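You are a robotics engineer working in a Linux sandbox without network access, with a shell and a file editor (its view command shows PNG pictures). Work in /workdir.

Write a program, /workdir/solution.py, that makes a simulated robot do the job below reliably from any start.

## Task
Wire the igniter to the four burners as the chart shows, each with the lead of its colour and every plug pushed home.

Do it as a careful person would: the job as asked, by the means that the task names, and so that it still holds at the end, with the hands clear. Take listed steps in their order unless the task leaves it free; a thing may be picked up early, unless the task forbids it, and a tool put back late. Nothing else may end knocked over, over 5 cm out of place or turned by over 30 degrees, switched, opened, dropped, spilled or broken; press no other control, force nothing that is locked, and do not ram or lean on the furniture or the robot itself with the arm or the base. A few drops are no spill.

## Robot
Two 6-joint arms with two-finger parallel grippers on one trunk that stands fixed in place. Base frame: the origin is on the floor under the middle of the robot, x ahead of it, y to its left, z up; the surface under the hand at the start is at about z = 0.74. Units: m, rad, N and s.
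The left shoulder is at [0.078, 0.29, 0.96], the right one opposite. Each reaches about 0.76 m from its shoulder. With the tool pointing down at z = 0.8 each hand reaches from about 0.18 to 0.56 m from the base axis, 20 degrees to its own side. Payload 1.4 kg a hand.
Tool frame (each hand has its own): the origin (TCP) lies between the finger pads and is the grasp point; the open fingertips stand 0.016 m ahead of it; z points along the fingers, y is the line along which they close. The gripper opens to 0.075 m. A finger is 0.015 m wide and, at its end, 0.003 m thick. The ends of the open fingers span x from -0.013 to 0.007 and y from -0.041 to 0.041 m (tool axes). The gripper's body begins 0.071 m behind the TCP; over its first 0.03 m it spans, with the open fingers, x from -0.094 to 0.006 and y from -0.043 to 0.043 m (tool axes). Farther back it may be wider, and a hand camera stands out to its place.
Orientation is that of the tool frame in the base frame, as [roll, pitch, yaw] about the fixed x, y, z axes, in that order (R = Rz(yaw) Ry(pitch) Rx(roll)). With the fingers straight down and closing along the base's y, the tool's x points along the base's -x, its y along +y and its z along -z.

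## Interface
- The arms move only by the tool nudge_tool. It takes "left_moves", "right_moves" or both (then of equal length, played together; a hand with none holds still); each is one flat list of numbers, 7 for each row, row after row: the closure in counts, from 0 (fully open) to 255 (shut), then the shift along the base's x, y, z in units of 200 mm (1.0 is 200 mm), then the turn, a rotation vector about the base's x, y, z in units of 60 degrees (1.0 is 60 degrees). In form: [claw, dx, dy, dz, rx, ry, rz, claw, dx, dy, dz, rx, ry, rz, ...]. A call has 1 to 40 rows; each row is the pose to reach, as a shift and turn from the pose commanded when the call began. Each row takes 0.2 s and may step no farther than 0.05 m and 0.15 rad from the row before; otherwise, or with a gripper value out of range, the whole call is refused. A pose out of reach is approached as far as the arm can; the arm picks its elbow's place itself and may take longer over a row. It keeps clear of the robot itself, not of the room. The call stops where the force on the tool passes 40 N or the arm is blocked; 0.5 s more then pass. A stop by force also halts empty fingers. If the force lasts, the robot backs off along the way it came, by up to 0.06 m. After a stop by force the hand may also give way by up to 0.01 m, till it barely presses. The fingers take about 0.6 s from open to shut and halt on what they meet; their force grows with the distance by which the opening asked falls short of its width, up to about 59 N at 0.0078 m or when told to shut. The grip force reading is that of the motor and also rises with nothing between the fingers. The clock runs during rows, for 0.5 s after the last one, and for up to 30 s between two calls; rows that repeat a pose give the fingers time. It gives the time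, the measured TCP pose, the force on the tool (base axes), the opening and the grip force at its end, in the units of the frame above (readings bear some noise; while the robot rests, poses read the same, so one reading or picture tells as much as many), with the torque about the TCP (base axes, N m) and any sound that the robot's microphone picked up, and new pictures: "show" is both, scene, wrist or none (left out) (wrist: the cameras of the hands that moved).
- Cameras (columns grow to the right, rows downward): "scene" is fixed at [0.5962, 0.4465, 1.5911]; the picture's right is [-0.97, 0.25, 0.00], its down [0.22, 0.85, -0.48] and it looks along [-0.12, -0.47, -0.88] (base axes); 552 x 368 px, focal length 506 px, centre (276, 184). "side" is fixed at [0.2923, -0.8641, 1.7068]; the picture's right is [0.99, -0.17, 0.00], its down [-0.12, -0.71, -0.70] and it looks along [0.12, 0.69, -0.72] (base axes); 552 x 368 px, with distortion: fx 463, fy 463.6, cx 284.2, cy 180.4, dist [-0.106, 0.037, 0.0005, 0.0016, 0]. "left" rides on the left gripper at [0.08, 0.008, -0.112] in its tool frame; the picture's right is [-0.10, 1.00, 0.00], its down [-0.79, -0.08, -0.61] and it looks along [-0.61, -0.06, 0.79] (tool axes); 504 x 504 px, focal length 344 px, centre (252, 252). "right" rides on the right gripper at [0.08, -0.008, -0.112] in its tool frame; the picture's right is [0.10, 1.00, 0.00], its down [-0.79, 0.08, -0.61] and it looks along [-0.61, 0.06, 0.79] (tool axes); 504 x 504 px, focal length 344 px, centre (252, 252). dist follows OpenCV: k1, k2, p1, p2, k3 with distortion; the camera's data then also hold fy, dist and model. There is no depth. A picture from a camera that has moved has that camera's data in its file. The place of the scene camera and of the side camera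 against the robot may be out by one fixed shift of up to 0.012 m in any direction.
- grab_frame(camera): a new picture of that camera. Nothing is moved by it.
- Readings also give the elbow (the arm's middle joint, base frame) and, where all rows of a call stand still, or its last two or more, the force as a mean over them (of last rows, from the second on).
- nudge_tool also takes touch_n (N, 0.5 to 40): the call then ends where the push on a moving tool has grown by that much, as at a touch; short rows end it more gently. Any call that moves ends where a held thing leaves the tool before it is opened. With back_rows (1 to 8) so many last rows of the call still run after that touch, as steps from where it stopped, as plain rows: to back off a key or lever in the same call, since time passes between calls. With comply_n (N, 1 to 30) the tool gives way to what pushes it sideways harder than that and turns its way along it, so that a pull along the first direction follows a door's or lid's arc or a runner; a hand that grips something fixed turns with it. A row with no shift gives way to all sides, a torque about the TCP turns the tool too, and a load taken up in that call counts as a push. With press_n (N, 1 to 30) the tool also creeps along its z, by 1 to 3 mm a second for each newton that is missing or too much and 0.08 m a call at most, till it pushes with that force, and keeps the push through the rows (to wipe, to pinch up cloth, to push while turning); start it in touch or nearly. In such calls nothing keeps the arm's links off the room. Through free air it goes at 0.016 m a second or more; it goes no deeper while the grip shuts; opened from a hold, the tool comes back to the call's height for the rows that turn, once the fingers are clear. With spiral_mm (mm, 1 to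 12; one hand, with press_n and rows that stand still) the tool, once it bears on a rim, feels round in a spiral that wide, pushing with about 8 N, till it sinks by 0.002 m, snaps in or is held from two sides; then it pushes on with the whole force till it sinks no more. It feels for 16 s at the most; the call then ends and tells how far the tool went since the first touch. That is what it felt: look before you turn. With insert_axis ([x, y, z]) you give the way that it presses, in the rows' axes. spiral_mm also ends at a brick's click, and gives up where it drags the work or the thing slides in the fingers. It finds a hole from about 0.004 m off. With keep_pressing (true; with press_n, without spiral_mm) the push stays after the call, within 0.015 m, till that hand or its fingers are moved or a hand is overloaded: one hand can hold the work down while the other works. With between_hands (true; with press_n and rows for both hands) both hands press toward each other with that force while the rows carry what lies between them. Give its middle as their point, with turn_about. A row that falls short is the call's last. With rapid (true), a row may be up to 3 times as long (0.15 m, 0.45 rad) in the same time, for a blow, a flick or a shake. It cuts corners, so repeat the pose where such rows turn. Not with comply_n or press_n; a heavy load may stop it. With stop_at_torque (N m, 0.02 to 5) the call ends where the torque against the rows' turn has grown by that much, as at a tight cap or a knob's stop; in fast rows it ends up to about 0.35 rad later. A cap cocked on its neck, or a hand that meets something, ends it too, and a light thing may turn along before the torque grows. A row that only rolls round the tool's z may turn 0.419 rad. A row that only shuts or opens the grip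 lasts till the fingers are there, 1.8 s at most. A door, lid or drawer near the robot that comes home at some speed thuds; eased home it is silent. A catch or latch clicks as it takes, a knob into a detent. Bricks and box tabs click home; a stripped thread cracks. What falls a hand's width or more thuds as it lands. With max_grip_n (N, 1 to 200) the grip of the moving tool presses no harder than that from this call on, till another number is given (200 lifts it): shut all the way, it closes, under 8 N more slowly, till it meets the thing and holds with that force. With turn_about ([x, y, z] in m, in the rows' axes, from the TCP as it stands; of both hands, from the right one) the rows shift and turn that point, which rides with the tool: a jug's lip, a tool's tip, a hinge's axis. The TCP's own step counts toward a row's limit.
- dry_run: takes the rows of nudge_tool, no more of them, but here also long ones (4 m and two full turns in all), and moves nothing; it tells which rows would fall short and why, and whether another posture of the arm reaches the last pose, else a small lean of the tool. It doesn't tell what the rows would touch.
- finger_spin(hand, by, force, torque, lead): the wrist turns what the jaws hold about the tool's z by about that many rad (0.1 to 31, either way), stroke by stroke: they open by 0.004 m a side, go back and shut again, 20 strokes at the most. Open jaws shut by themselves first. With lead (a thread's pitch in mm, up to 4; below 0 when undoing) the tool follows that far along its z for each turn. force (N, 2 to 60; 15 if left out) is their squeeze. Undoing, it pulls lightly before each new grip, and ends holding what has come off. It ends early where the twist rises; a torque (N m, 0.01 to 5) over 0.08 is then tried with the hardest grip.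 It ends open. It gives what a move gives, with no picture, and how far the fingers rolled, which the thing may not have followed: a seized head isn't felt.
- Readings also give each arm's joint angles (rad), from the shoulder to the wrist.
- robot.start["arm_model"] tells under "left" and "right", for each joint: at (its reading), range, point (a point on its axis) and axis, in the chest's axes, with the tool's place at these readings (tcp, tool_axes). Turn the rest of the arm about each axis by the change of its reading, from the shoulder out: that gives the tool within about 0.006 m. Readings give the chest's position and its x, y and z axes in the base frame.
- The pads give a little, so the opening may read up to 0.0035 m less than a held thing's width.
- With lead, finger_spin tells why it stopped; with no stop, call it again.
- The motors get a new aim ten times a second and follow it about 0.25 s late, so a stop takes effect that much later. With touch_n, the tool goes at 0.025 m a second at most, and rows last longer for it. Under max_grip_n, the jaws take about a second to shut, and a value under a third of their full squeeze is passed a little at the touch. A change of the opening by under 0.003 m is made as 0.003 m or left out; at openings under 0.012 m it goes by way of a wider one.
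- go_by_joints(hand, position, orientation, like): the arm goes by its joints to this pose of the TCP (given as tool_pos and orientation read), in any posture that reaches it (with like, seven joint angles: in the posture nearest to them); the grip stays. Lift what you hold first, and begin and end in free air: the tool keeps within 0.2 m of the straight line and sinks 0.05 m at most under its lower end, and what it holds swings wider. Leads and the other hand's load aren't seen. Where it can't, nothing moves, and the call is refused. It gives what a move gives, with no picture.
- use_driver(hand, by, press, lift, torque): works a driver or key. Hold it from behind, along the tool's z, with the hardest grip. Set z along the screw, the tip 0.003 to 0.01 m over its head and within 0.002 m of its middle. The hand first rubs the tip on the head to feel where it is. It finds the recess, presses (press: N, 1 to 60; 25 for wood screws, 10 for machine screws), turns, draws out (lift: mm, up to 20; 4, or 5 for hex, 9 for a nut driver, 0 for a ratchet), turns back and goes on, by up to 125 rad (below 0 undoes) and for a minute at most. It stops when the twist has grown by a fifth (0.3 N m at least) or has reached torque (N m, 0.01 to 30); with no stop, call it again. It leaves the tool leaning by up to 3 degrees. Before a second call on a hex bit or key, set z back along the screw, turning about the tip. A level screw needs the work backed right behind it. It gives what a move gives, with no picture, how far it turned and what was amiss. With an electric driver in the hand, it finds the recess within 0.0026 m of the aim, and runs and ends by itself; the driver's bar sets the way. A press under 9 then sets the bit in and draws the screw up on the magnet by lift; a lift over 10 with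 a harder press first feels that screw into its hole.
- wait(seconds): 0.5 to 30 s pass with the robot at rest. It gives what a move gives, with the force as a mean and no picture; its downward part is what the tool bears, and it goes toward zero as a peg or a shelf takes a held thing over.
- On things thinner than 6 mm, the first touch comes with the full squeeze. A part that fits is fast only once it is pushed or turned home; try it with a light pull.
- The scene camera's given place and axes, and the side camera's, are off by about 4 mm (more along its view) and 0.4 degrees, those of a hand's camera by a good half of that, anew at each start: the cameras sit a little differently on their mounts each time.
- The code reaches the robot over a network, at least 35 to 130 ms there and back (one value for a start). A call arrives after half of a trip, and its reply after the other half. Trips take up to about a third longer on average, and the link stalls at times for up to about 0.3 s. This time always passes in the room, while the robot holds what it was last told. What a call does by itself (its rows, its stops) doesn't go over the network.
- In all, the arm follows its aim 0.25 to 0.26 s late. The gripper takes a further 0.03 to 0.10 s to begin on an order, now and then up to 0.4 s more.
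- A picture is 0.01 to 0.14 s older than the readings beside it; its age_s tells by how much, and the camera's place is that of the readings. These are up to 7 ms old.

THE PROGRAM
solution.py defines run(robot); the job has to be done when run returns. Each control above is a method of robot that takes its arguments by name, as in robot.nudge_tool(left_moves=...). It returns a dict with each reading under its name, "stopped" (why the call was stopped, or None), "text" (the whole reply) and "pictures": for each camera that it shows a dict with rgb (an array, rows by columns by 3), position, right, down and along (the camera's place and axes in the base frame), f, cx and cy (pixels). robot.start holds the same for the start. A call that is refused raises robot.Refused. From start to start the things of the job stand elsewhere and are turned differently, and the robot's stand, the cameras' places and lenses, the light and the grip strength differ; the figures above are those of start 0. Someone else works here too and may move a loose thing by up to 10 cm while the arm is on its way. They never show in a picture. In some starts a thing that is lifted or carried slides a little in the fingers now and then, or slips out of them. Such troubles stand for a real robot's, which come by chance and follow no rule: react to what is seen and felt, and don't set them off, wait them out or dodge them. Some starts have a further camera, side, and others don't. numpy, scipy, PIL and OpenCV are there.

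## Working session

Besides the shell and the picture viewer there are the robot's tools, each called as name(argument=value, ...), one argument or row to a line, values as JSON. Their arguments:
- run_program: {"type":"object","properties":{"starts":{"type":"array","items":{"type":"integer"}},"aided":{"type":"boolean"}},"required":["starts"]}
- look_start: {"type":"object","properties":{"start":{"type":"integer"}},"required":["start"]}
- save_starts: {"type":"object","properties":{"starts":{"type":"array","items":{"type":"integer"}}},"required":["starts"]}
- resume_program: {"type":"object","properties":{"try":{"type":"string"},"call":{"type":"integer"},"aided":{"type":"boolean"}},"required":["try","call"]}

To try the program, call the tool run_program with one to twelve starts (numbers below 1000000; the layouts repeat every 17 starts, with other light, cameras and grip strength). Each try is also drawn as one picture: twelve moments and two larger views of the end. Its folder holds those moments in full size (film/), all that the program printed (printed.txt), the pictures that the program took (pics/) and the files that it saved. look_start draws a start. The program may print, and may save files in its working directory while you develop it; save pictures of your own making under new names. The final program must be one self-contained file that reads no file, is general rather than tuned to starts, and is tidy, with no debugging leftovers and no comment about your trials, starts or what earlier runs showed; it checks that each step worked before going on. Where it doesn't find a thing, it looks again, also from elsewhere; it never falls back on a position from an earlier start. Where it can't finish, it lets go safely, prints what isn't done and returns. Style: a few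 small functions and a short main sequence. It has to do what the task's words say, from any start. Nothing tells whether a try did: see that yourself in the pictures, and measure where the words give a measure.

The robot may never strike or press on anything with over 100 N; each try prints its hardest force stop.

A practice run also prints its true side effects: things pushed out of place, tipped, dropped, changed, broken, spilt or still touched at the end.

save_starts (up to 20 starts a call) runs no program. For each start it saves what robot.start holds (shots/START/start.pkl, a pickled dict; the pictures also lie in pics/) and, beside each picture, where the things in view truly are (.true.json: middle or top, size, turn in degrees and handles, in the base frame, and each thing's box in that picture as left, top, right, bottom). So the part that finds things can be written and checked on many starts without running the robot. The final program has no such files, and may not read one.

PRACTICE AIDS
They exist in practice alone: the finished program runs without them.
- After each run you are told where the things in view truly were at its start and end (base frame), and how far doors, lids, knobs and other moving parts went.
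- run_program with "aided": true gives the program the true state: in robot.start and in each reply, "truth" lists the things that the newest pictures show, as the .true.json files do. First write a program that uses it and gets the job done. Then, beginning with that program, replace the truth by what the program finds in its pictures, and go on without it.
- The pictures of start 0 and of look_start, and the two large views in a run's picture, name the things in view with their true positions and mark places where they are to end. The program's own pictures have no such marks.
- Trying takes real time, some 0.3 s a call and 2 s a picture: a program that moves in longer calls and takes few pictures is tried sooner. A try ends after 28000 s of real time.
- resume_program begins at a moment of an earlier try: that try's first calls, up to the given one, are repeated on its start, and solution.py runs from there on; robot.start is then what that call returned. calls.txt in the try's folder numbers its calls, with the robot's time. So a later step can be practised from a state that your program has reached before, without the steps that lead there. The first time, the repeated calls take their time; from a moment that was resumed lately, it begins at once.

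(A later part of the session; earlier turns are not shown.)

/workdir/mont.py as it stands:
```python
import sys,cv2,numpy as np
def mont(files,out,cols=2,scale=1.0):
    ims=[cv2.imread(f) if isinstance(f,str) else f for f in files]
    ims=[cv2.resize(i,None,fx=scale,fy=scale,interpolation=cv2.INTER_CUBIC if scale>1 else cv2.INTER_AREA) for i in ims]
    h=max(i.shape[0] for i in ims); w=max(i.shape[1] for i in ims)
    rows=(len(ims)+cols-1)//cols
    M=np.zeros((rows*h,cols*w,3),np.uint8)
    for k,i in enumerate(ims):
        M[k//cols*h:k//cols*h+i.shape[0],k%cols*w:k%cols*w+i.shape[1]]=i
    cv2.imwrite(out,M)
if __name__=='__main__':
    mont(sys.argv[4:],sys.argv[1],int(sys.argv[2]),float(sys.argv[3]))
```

View /workdir/runs/037_start236/film.png

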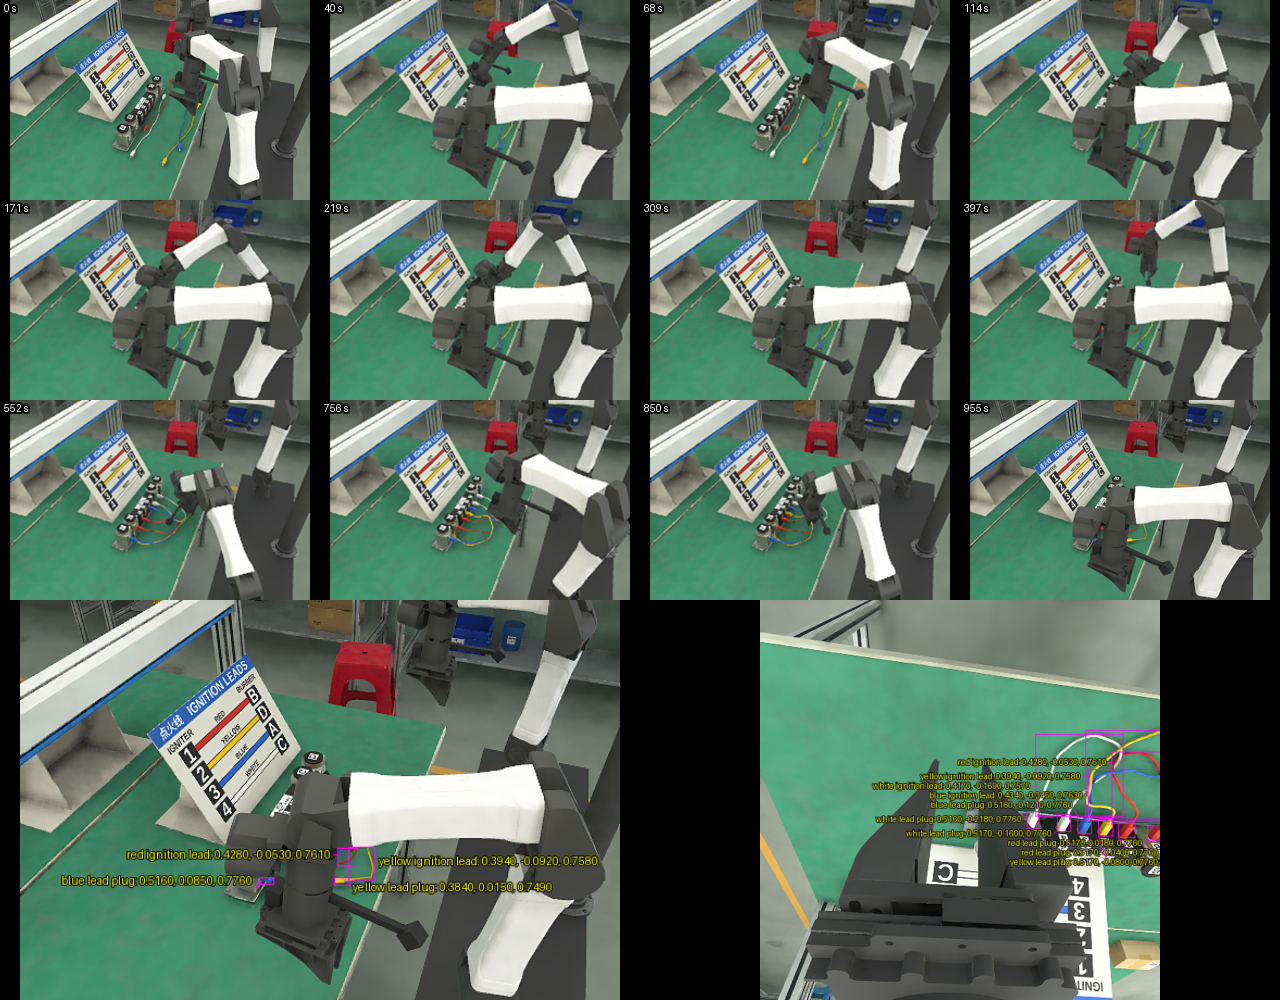

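```bash
cd /workdir && cat stub.py && cat sv.py && ls runs/037_start236/pics | tr '\n' ' ' | sed 's/[0-9]*_[a-z]*.json//g' && tail -130 runs/037_start236/calls.txt | cut -c1-150 | head -20
```

```text
import sys; sys.path.insert(0, '/workdir')
import harness, core, dbg
def run(robot): harness.run(robot, core.run)
# recorded pictures of a run: python sv.py run [calls]  (a-b: all in the range)
import sys,harness,cv2,numpy as np
from mont import mont
L=harness.load(sys.argv[1]); ims=[]
has=[i for i,l in enumerate(L) if l[2].get('pictures')]
ns=[]
for a in sys.argv[2:]:
    if '-' in a: lo,hi=map(int,a.split('-')); ns+=[i for i in has if lo<=i<=hi]
    else: ns.append(min(has,key=lambda i:abs(i-int(a))))
for n in ns:
    r=harness.unpack(L[n][2]); p=list(r['pictures'].values())[0]['rgb'][:340][::-1,::-1,::-1].copy(); ims.append(cv2.putText(p,str(n),(3,15),0,.5,(0,0,255),2))
mont(ims,'v/a.png',3)
 000_left.png  000_right.png  000_scene.png  000_side.png  004_left.png  006_left.png  009_left.png  012_left.png  014_left.png  017_right.png  020_right.png  022_right.png  025_right.png  027_right.png  030_right.png  033_right.png  037_right.png  041_left.png  045_right.png  049_right.png  052_right.png  060_right.png  063_right.png  080_left.png  084_right.png  088_right.png  090_right.png  097_right.png  100_right.png  115_left.png  119_right.png  123_right.png  125_right.png  132_right.png  134_right.png  149_left.png  153_right.png  156_right.png  159_right.png  165_right.png  167_right.png  181_left.png  184_right.png  188_right.png  190_right.png  196_right.png  199_right.png  212_left.png  215_right.png  219_right.png  221_right.png  227_right.png  232_right.png  245_left.png  248_right.png  251_left.png  254_left.png  260_left.png  262_left.png  277_left.png  281_right.png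  284_left.png  287_right.png  290_left.png  293_right.png  298_right.png  306_right.png  309_right.png  319_left.png  322_right.png  326_left.png  329_right.png  332_right.png  340_left.png  344_right.png  347_right.png  355_right.png  359_right.png  367_left.png  370_right.png  373_left.png  376_right.png  380_left.png  389_left.png  392_right.png  395_right.png  405_right.png  408_right.png  411_left.png 238 617.3 s nudge_tool
239 620.9 s nudge_tool
240 621.8 s nudge_tool
241 624.9 s nudge_tool
242 626.5 s nudge_tool
243 627.4 s nudge_tool
244 629.1 s nudge_tool
245 632.2 s nudge_tool
246 633.0 s nudge_tool
247 635.5 s nudge_tool
248 636.8 s nudge_tool
249 637.6 s nudge_tool
250 638.9 s nudge_tool
251 647.4 s nudge_tool
252 650.0 s nudge_tool
253 650.9 s nudge_tool
254 654.3 s nudge_tool
255 656.1 s nudge_tool
256 657.8 s nudge_tool
257 659.9 s nudge_tool
```

```bash
cd /workdir && cat > pv.py <<'E'
# pictures of a run by their numbers: python pv.py run a-b
import sys,glob,cv2,os
from mont import mont
fs=sorted(glob.glob(f'runs/{sys.argv[1]}/pics/*.png')); ims=[]
for a in sys.argv[2:]:
    lo,hi=(list(map(int,a.split('-')))*2)[:2]
    for f in fs:
        n=int(os.path.basename(f)[:3])
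        if lo<=n<=hi and ('left' in f or 'right' in f):
            p=cv2.imread(f)[:340][::-1,::-1].copy(); ims.append(cv2.putText(p,os.path.basename(f),(3,15),0,.5,(0,0,255),2))
mont(ims,'v/a.png',3)
E
python pv.py 037_start236 277-332; cat harness.py
```

```text
"""Development only: records calls, replays them offline or in front of a resumed run."""
import pickle, os, sys, time, traceback, builtins, numpy as np, cv2
np.set_printoptions(suppress=True, linewidth=220, precision=4)
OUT=[None]
def log(*a):
    print(*a, file=OUT[0] or sys.stdout, flush=True)
def pack(r):
    r=dict(r)
    if r.get('pictures'):
        r['pictures']={k:{**p,'rgb':cv2.imencode('.png',p['rgb'],[cv2.IMWRITE_PNG_COMPRESSION,1])[1]} for k,p in r['pictures'].items()}
    return r
def unpack(r):
    r=dict(r)
    if r.get('pictures'):
        r['pictures']={k:{**p,'rgb':cv2.imdecode(p['rgb'],cv2.IMREAD_UNCHANGED)} for k,p in r['pictures'].items()}
    return r
def load(run):
    f=open(f'/workdir/runs/{run}/rec.pkl','rb'); L=[]
    while True:
        try: L.append(pickle.load(f))
        except EOFError: return L
class End(BaseException): pass
class Refused(Exception): pass
class Rec:
    def __init__(s, robot, past=None):
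        s.robot=robot; s.past=past or []; s.n=0; s.Refused=robot.Refused if robot else Refused
        s.f=open('rec.pkl','wb') if robot else None
        s.start=unpack(s.past[0][2]) if s.past else robot.start
        s.last=s.start; s.dump(('start',{},pack(s.start)))
    def dump(s,x):
        if s.f: pickle.dump(x,s.f); s.f.flush()
    def __getattr__(s,name):
        def call(**k):
            s.n+=1
            if s.n<len(s.past):
                r=unpack(s.past[s.n][2])
                if s.past[s.n][0]!=name: log('REPLAY MISMATCH',s.n,name,s.past[s.n][0])
            elif s.robot is None: raise End()
            else:
                try: r=getattr(s.robot,name)(**k)
                except s.robot.Refused as e:
                    log('REFUSED',e); s.n-=1; raise
            s.dump((name,k,pack(r))); s.last=r
            extra=[x for x in r['text'].split('\n') if not x.startswith(('left_','right_','chest','t:','left joints','right joints','taken','stops so far'))]
            if extra and name!='grab_frame': log(f'  [{s.n}] t={r.get("t")}',' | '.join(extra)[:330])
            return r
        return call
def run(robot, main, resume=None):
    OUT[0]=open('log.txt','w'); t=time.time()
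    R=Rec(robot, load(resume[0])[:resume[1]+1] if resume else None)
    builtins.log=log; builtins.REC=R
    try: main(R)
    except Exception:
        log(traceback.format_exc()); print(traceback.format_exc()[-600:])
    log('END calls',R.n,'t',R.last.get('t'),'real',round(time.time()-t),'cpu',round(time.process_time()))
def replay(run, main, upto=None):
    R=Rec(None, load(run)[:upto+1 if upto else None]); builtins.log=log; builtins.REC=R
    try: main(R)
    except End: pass
    return R
```

View /workdir/v/a.png

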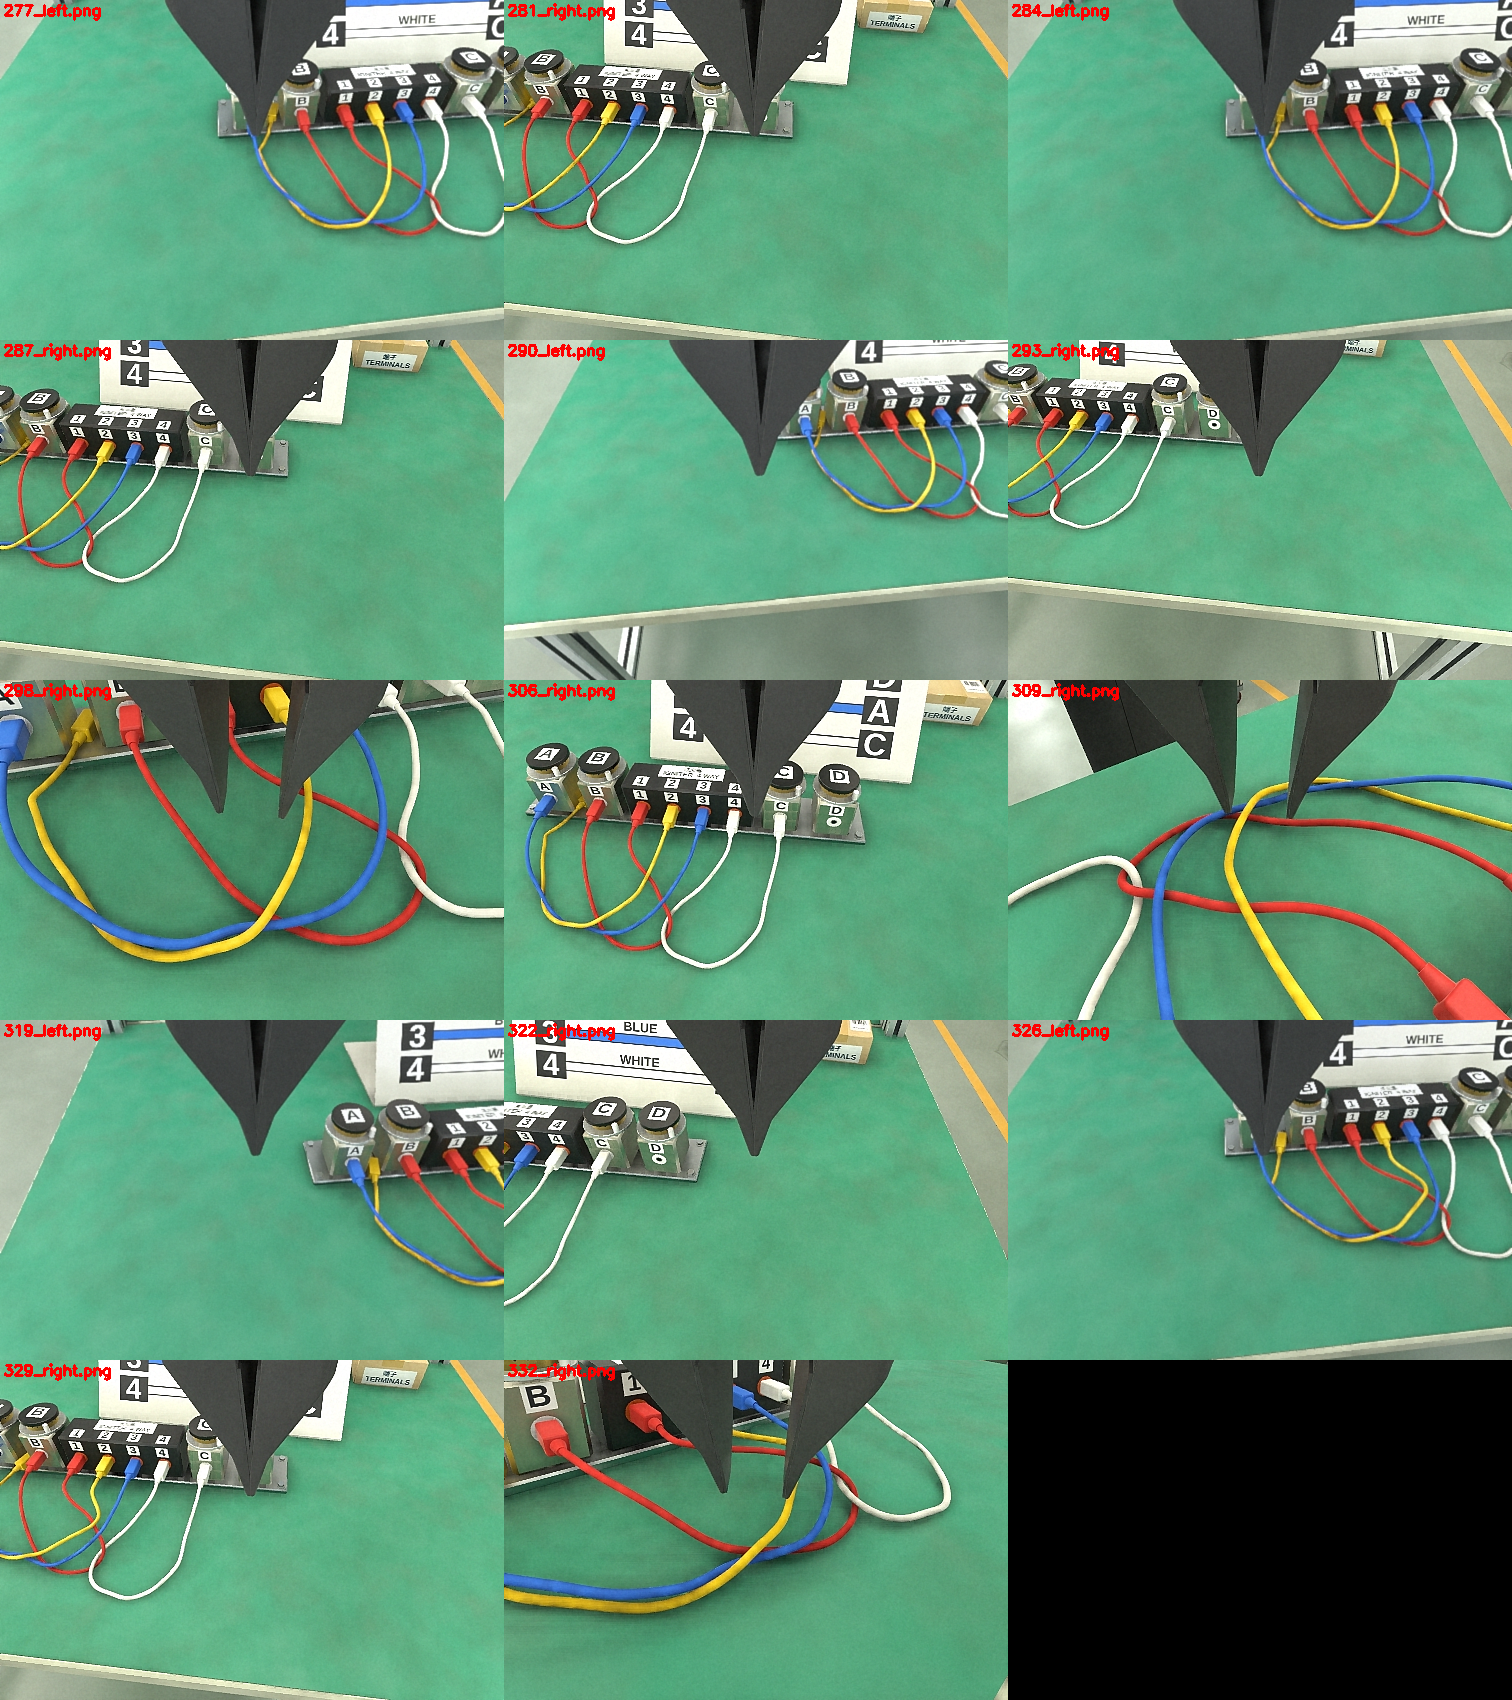

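```bash
cd /workdir && python pv.py 037_start236 181-184 212-262 && cp v/a.png v/b.png && python pv.py 037_start236 340-411
```

```text
(no output)
```

View /workdir/v/b.png

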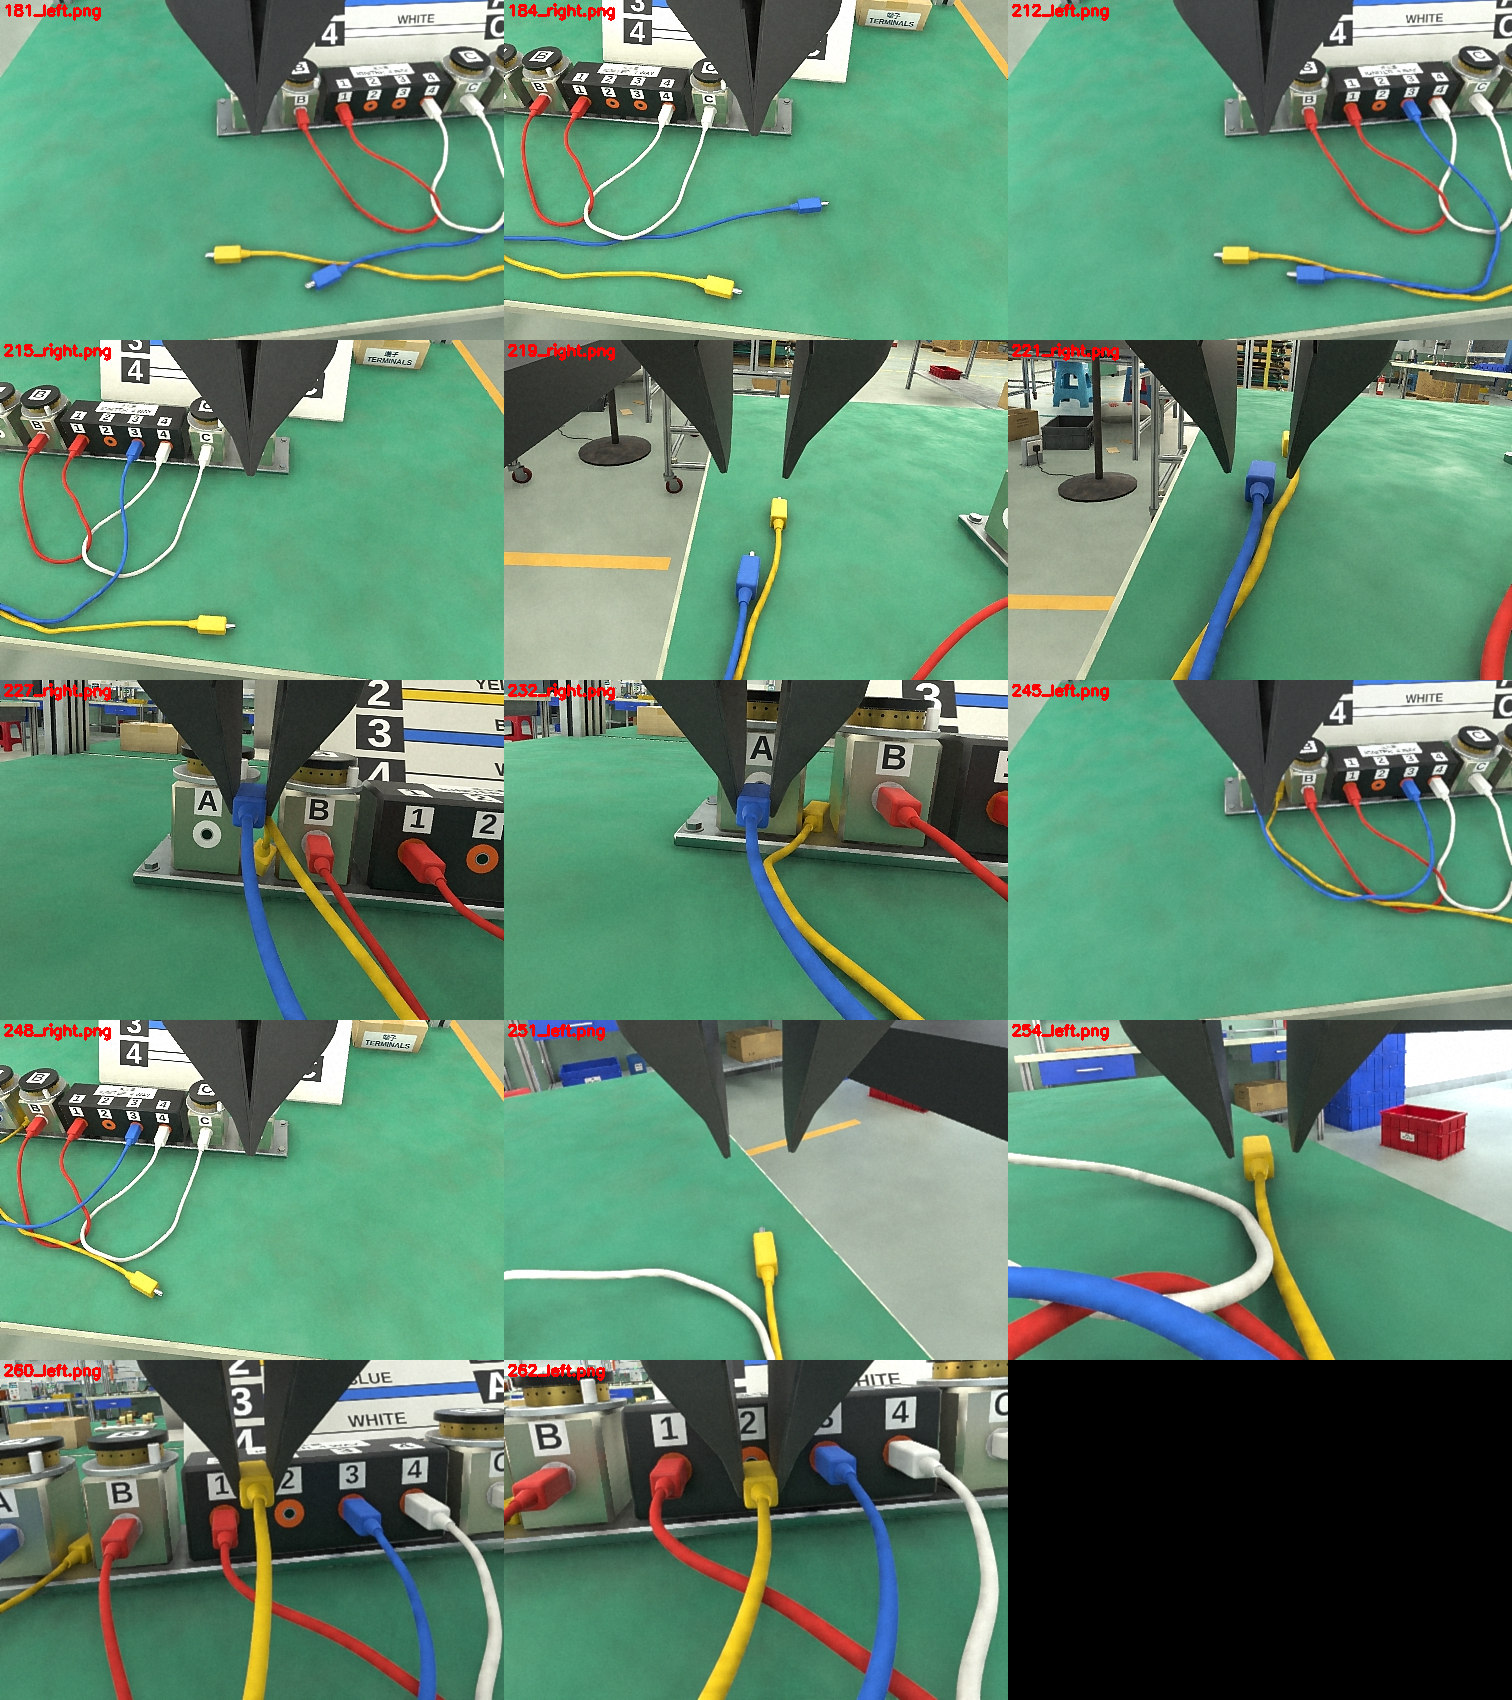

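View /workdir/v/a.png

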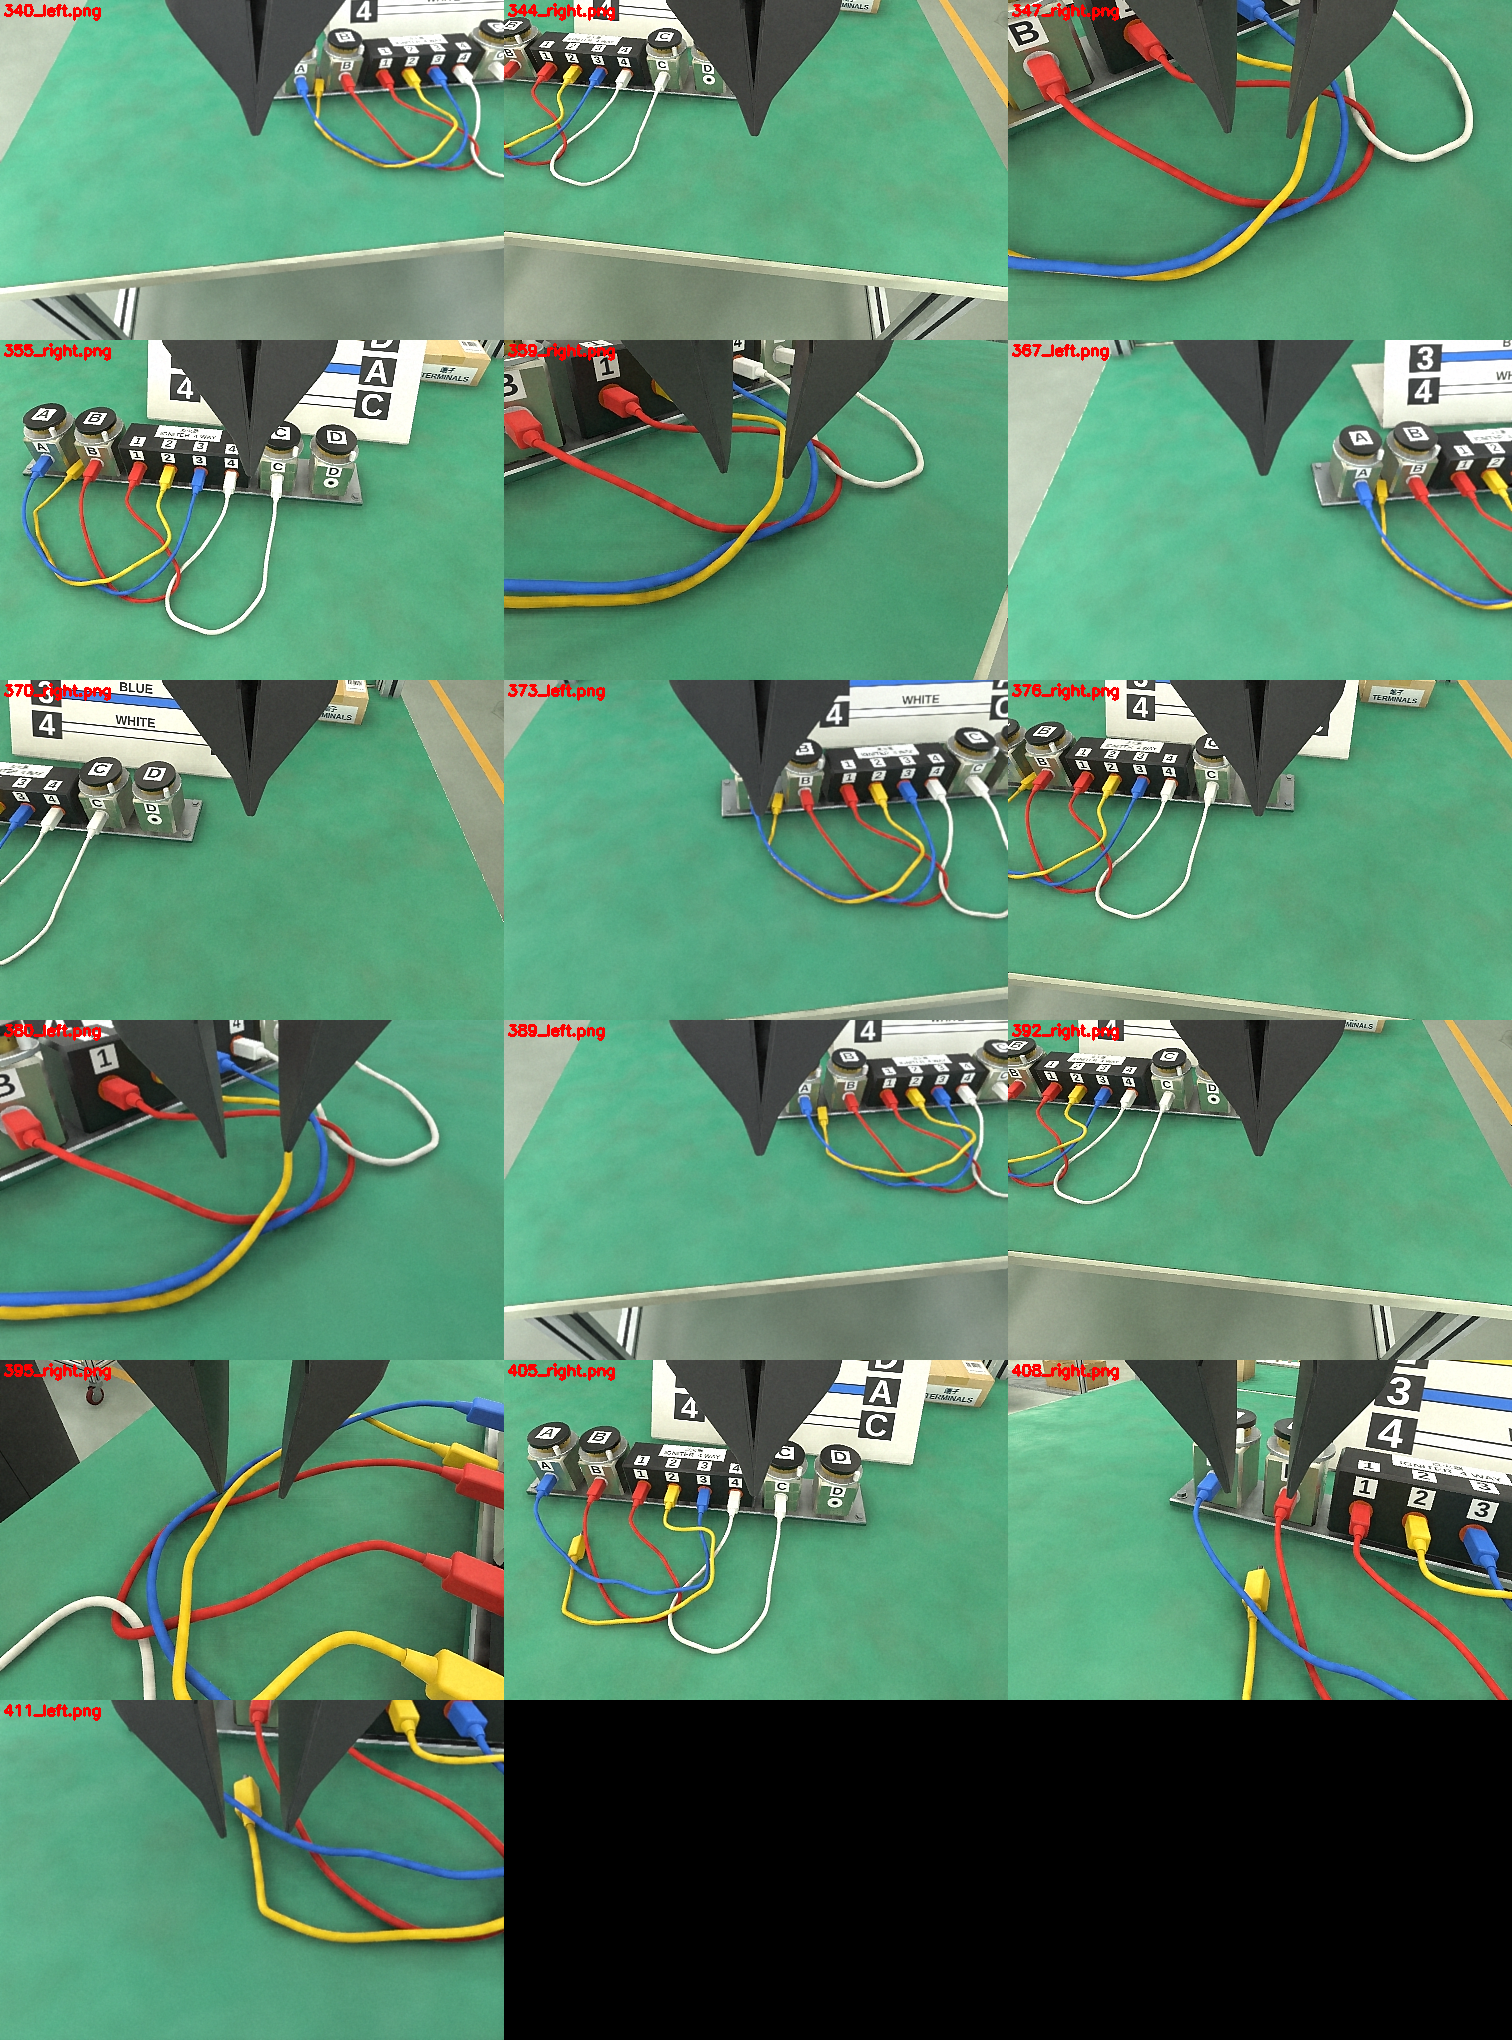

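```bash
cd /workdir && ls runs/037_start220/pics | grep png | tr '\n' ' ' | sed 's/.png//g'; python pv.py 037_start220 37-135
```

```text
000_left 000_right 000_scene 000_side 004_left 006_left 009_left 012_left 014_left 017_left 020_left 022_right 025_right 027_right 030_right 033_right 035_right 038_right 042_left 046_left 050_right 054_left 056_left 064_left 067_left 083_left 086_right 090_right 092_right 099_right 102_right 116_left 120_right 124_right 126_right 133_right 135_right 144_right 147_right 156_right 158_right 172_left 175_right 179_left 181_left 187_left 190_left 203_left 206_right 211_right 213_right 220_right 223_right 238_left 241_right 245_left 247_left 253_left 256_left 269_left 272_right 276_left 278_left 284_left 287_left 299_left 303_right 306_left 308_left 314_left 316_left 329_left 332_right 336_left 339_right 342_left 345_right 348_right 357_left 360_right 363_right 371_left 375_right 378_right 386_left 389_right 393_right 401_left 404_right 407_right 416_left 419_right 422_right 430_left 433_right 437_right 445_left 448_right 451_right 460_left 463_right 466_right 468_right 474_right 477_right 490_left 493_right 496_left 499_right 502_left 505_right 508_right 517_left 520_right 523_right 532_left 535_right 539_right 548_left 551_right 554_right 556_right 562_right 564_right 577_left 580_right 590_right 
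```

View /workdir/v/a.png

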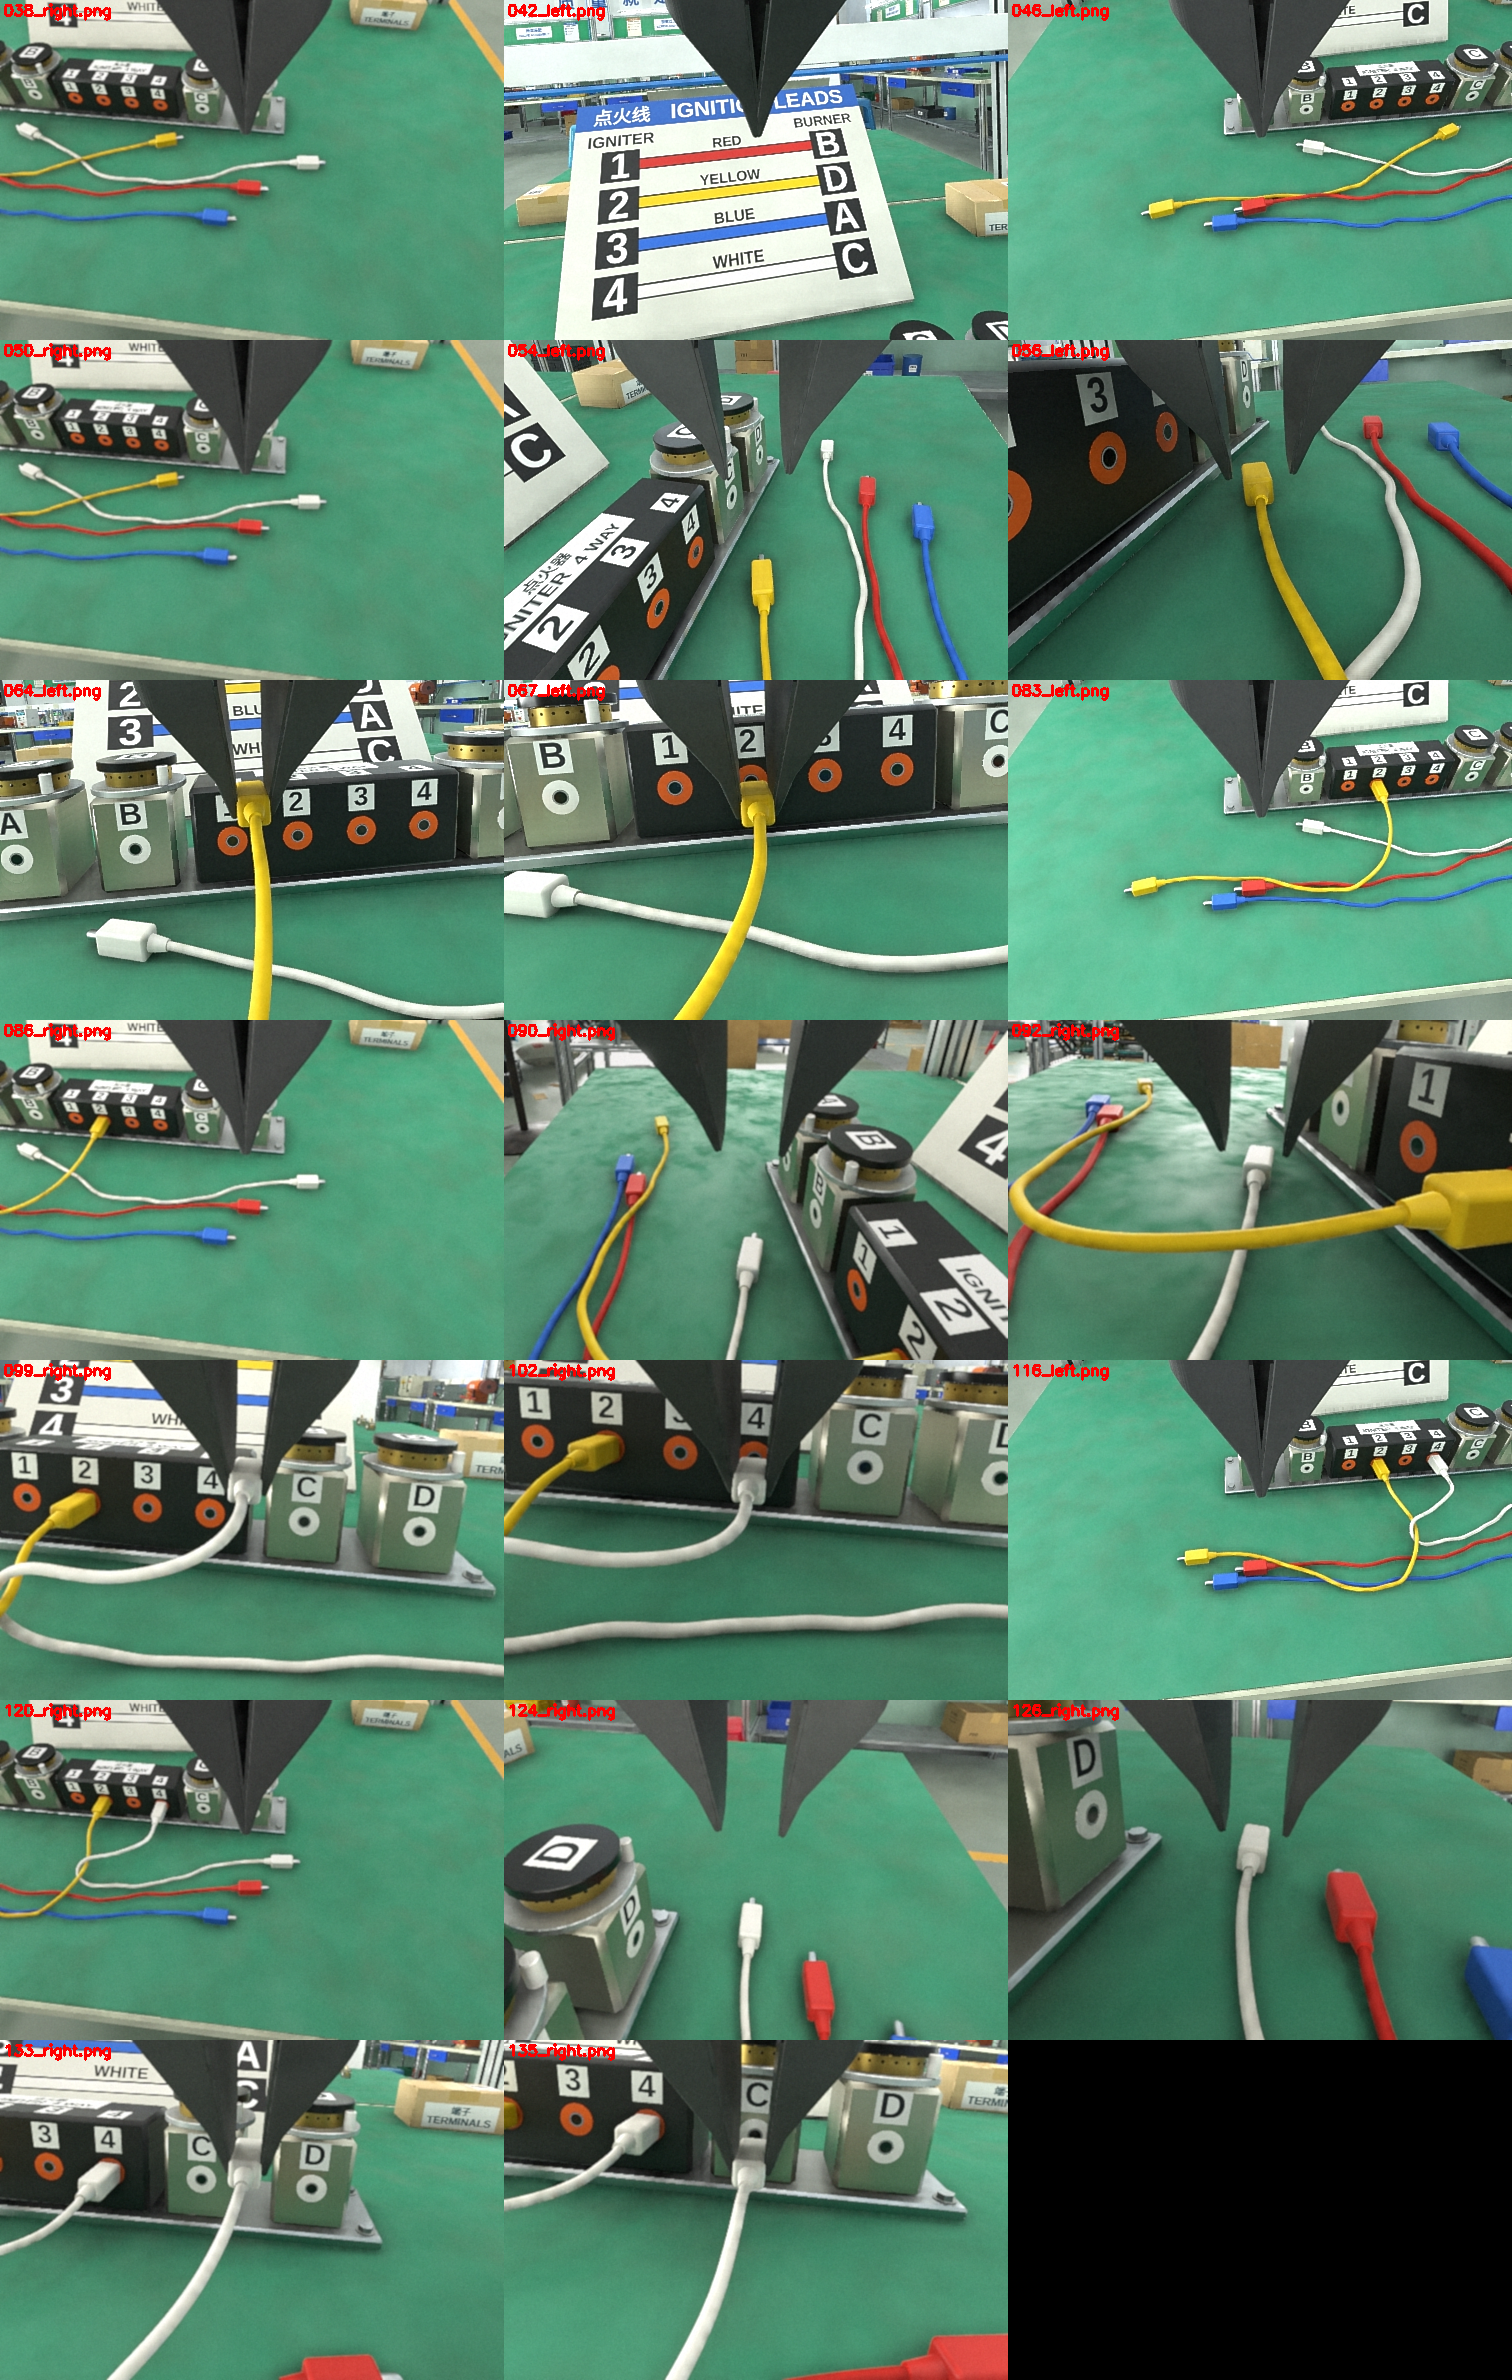

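```bash
cd /workdir && python pv.py 037_start220 269 276-287 299 306-332 342-348 363 378 && python - <<'E'
import cv2
a=cv2.imread('/workdir/v/a.png'); print(a.shape)
E
```

```text
(2040, 1512, 3)
```

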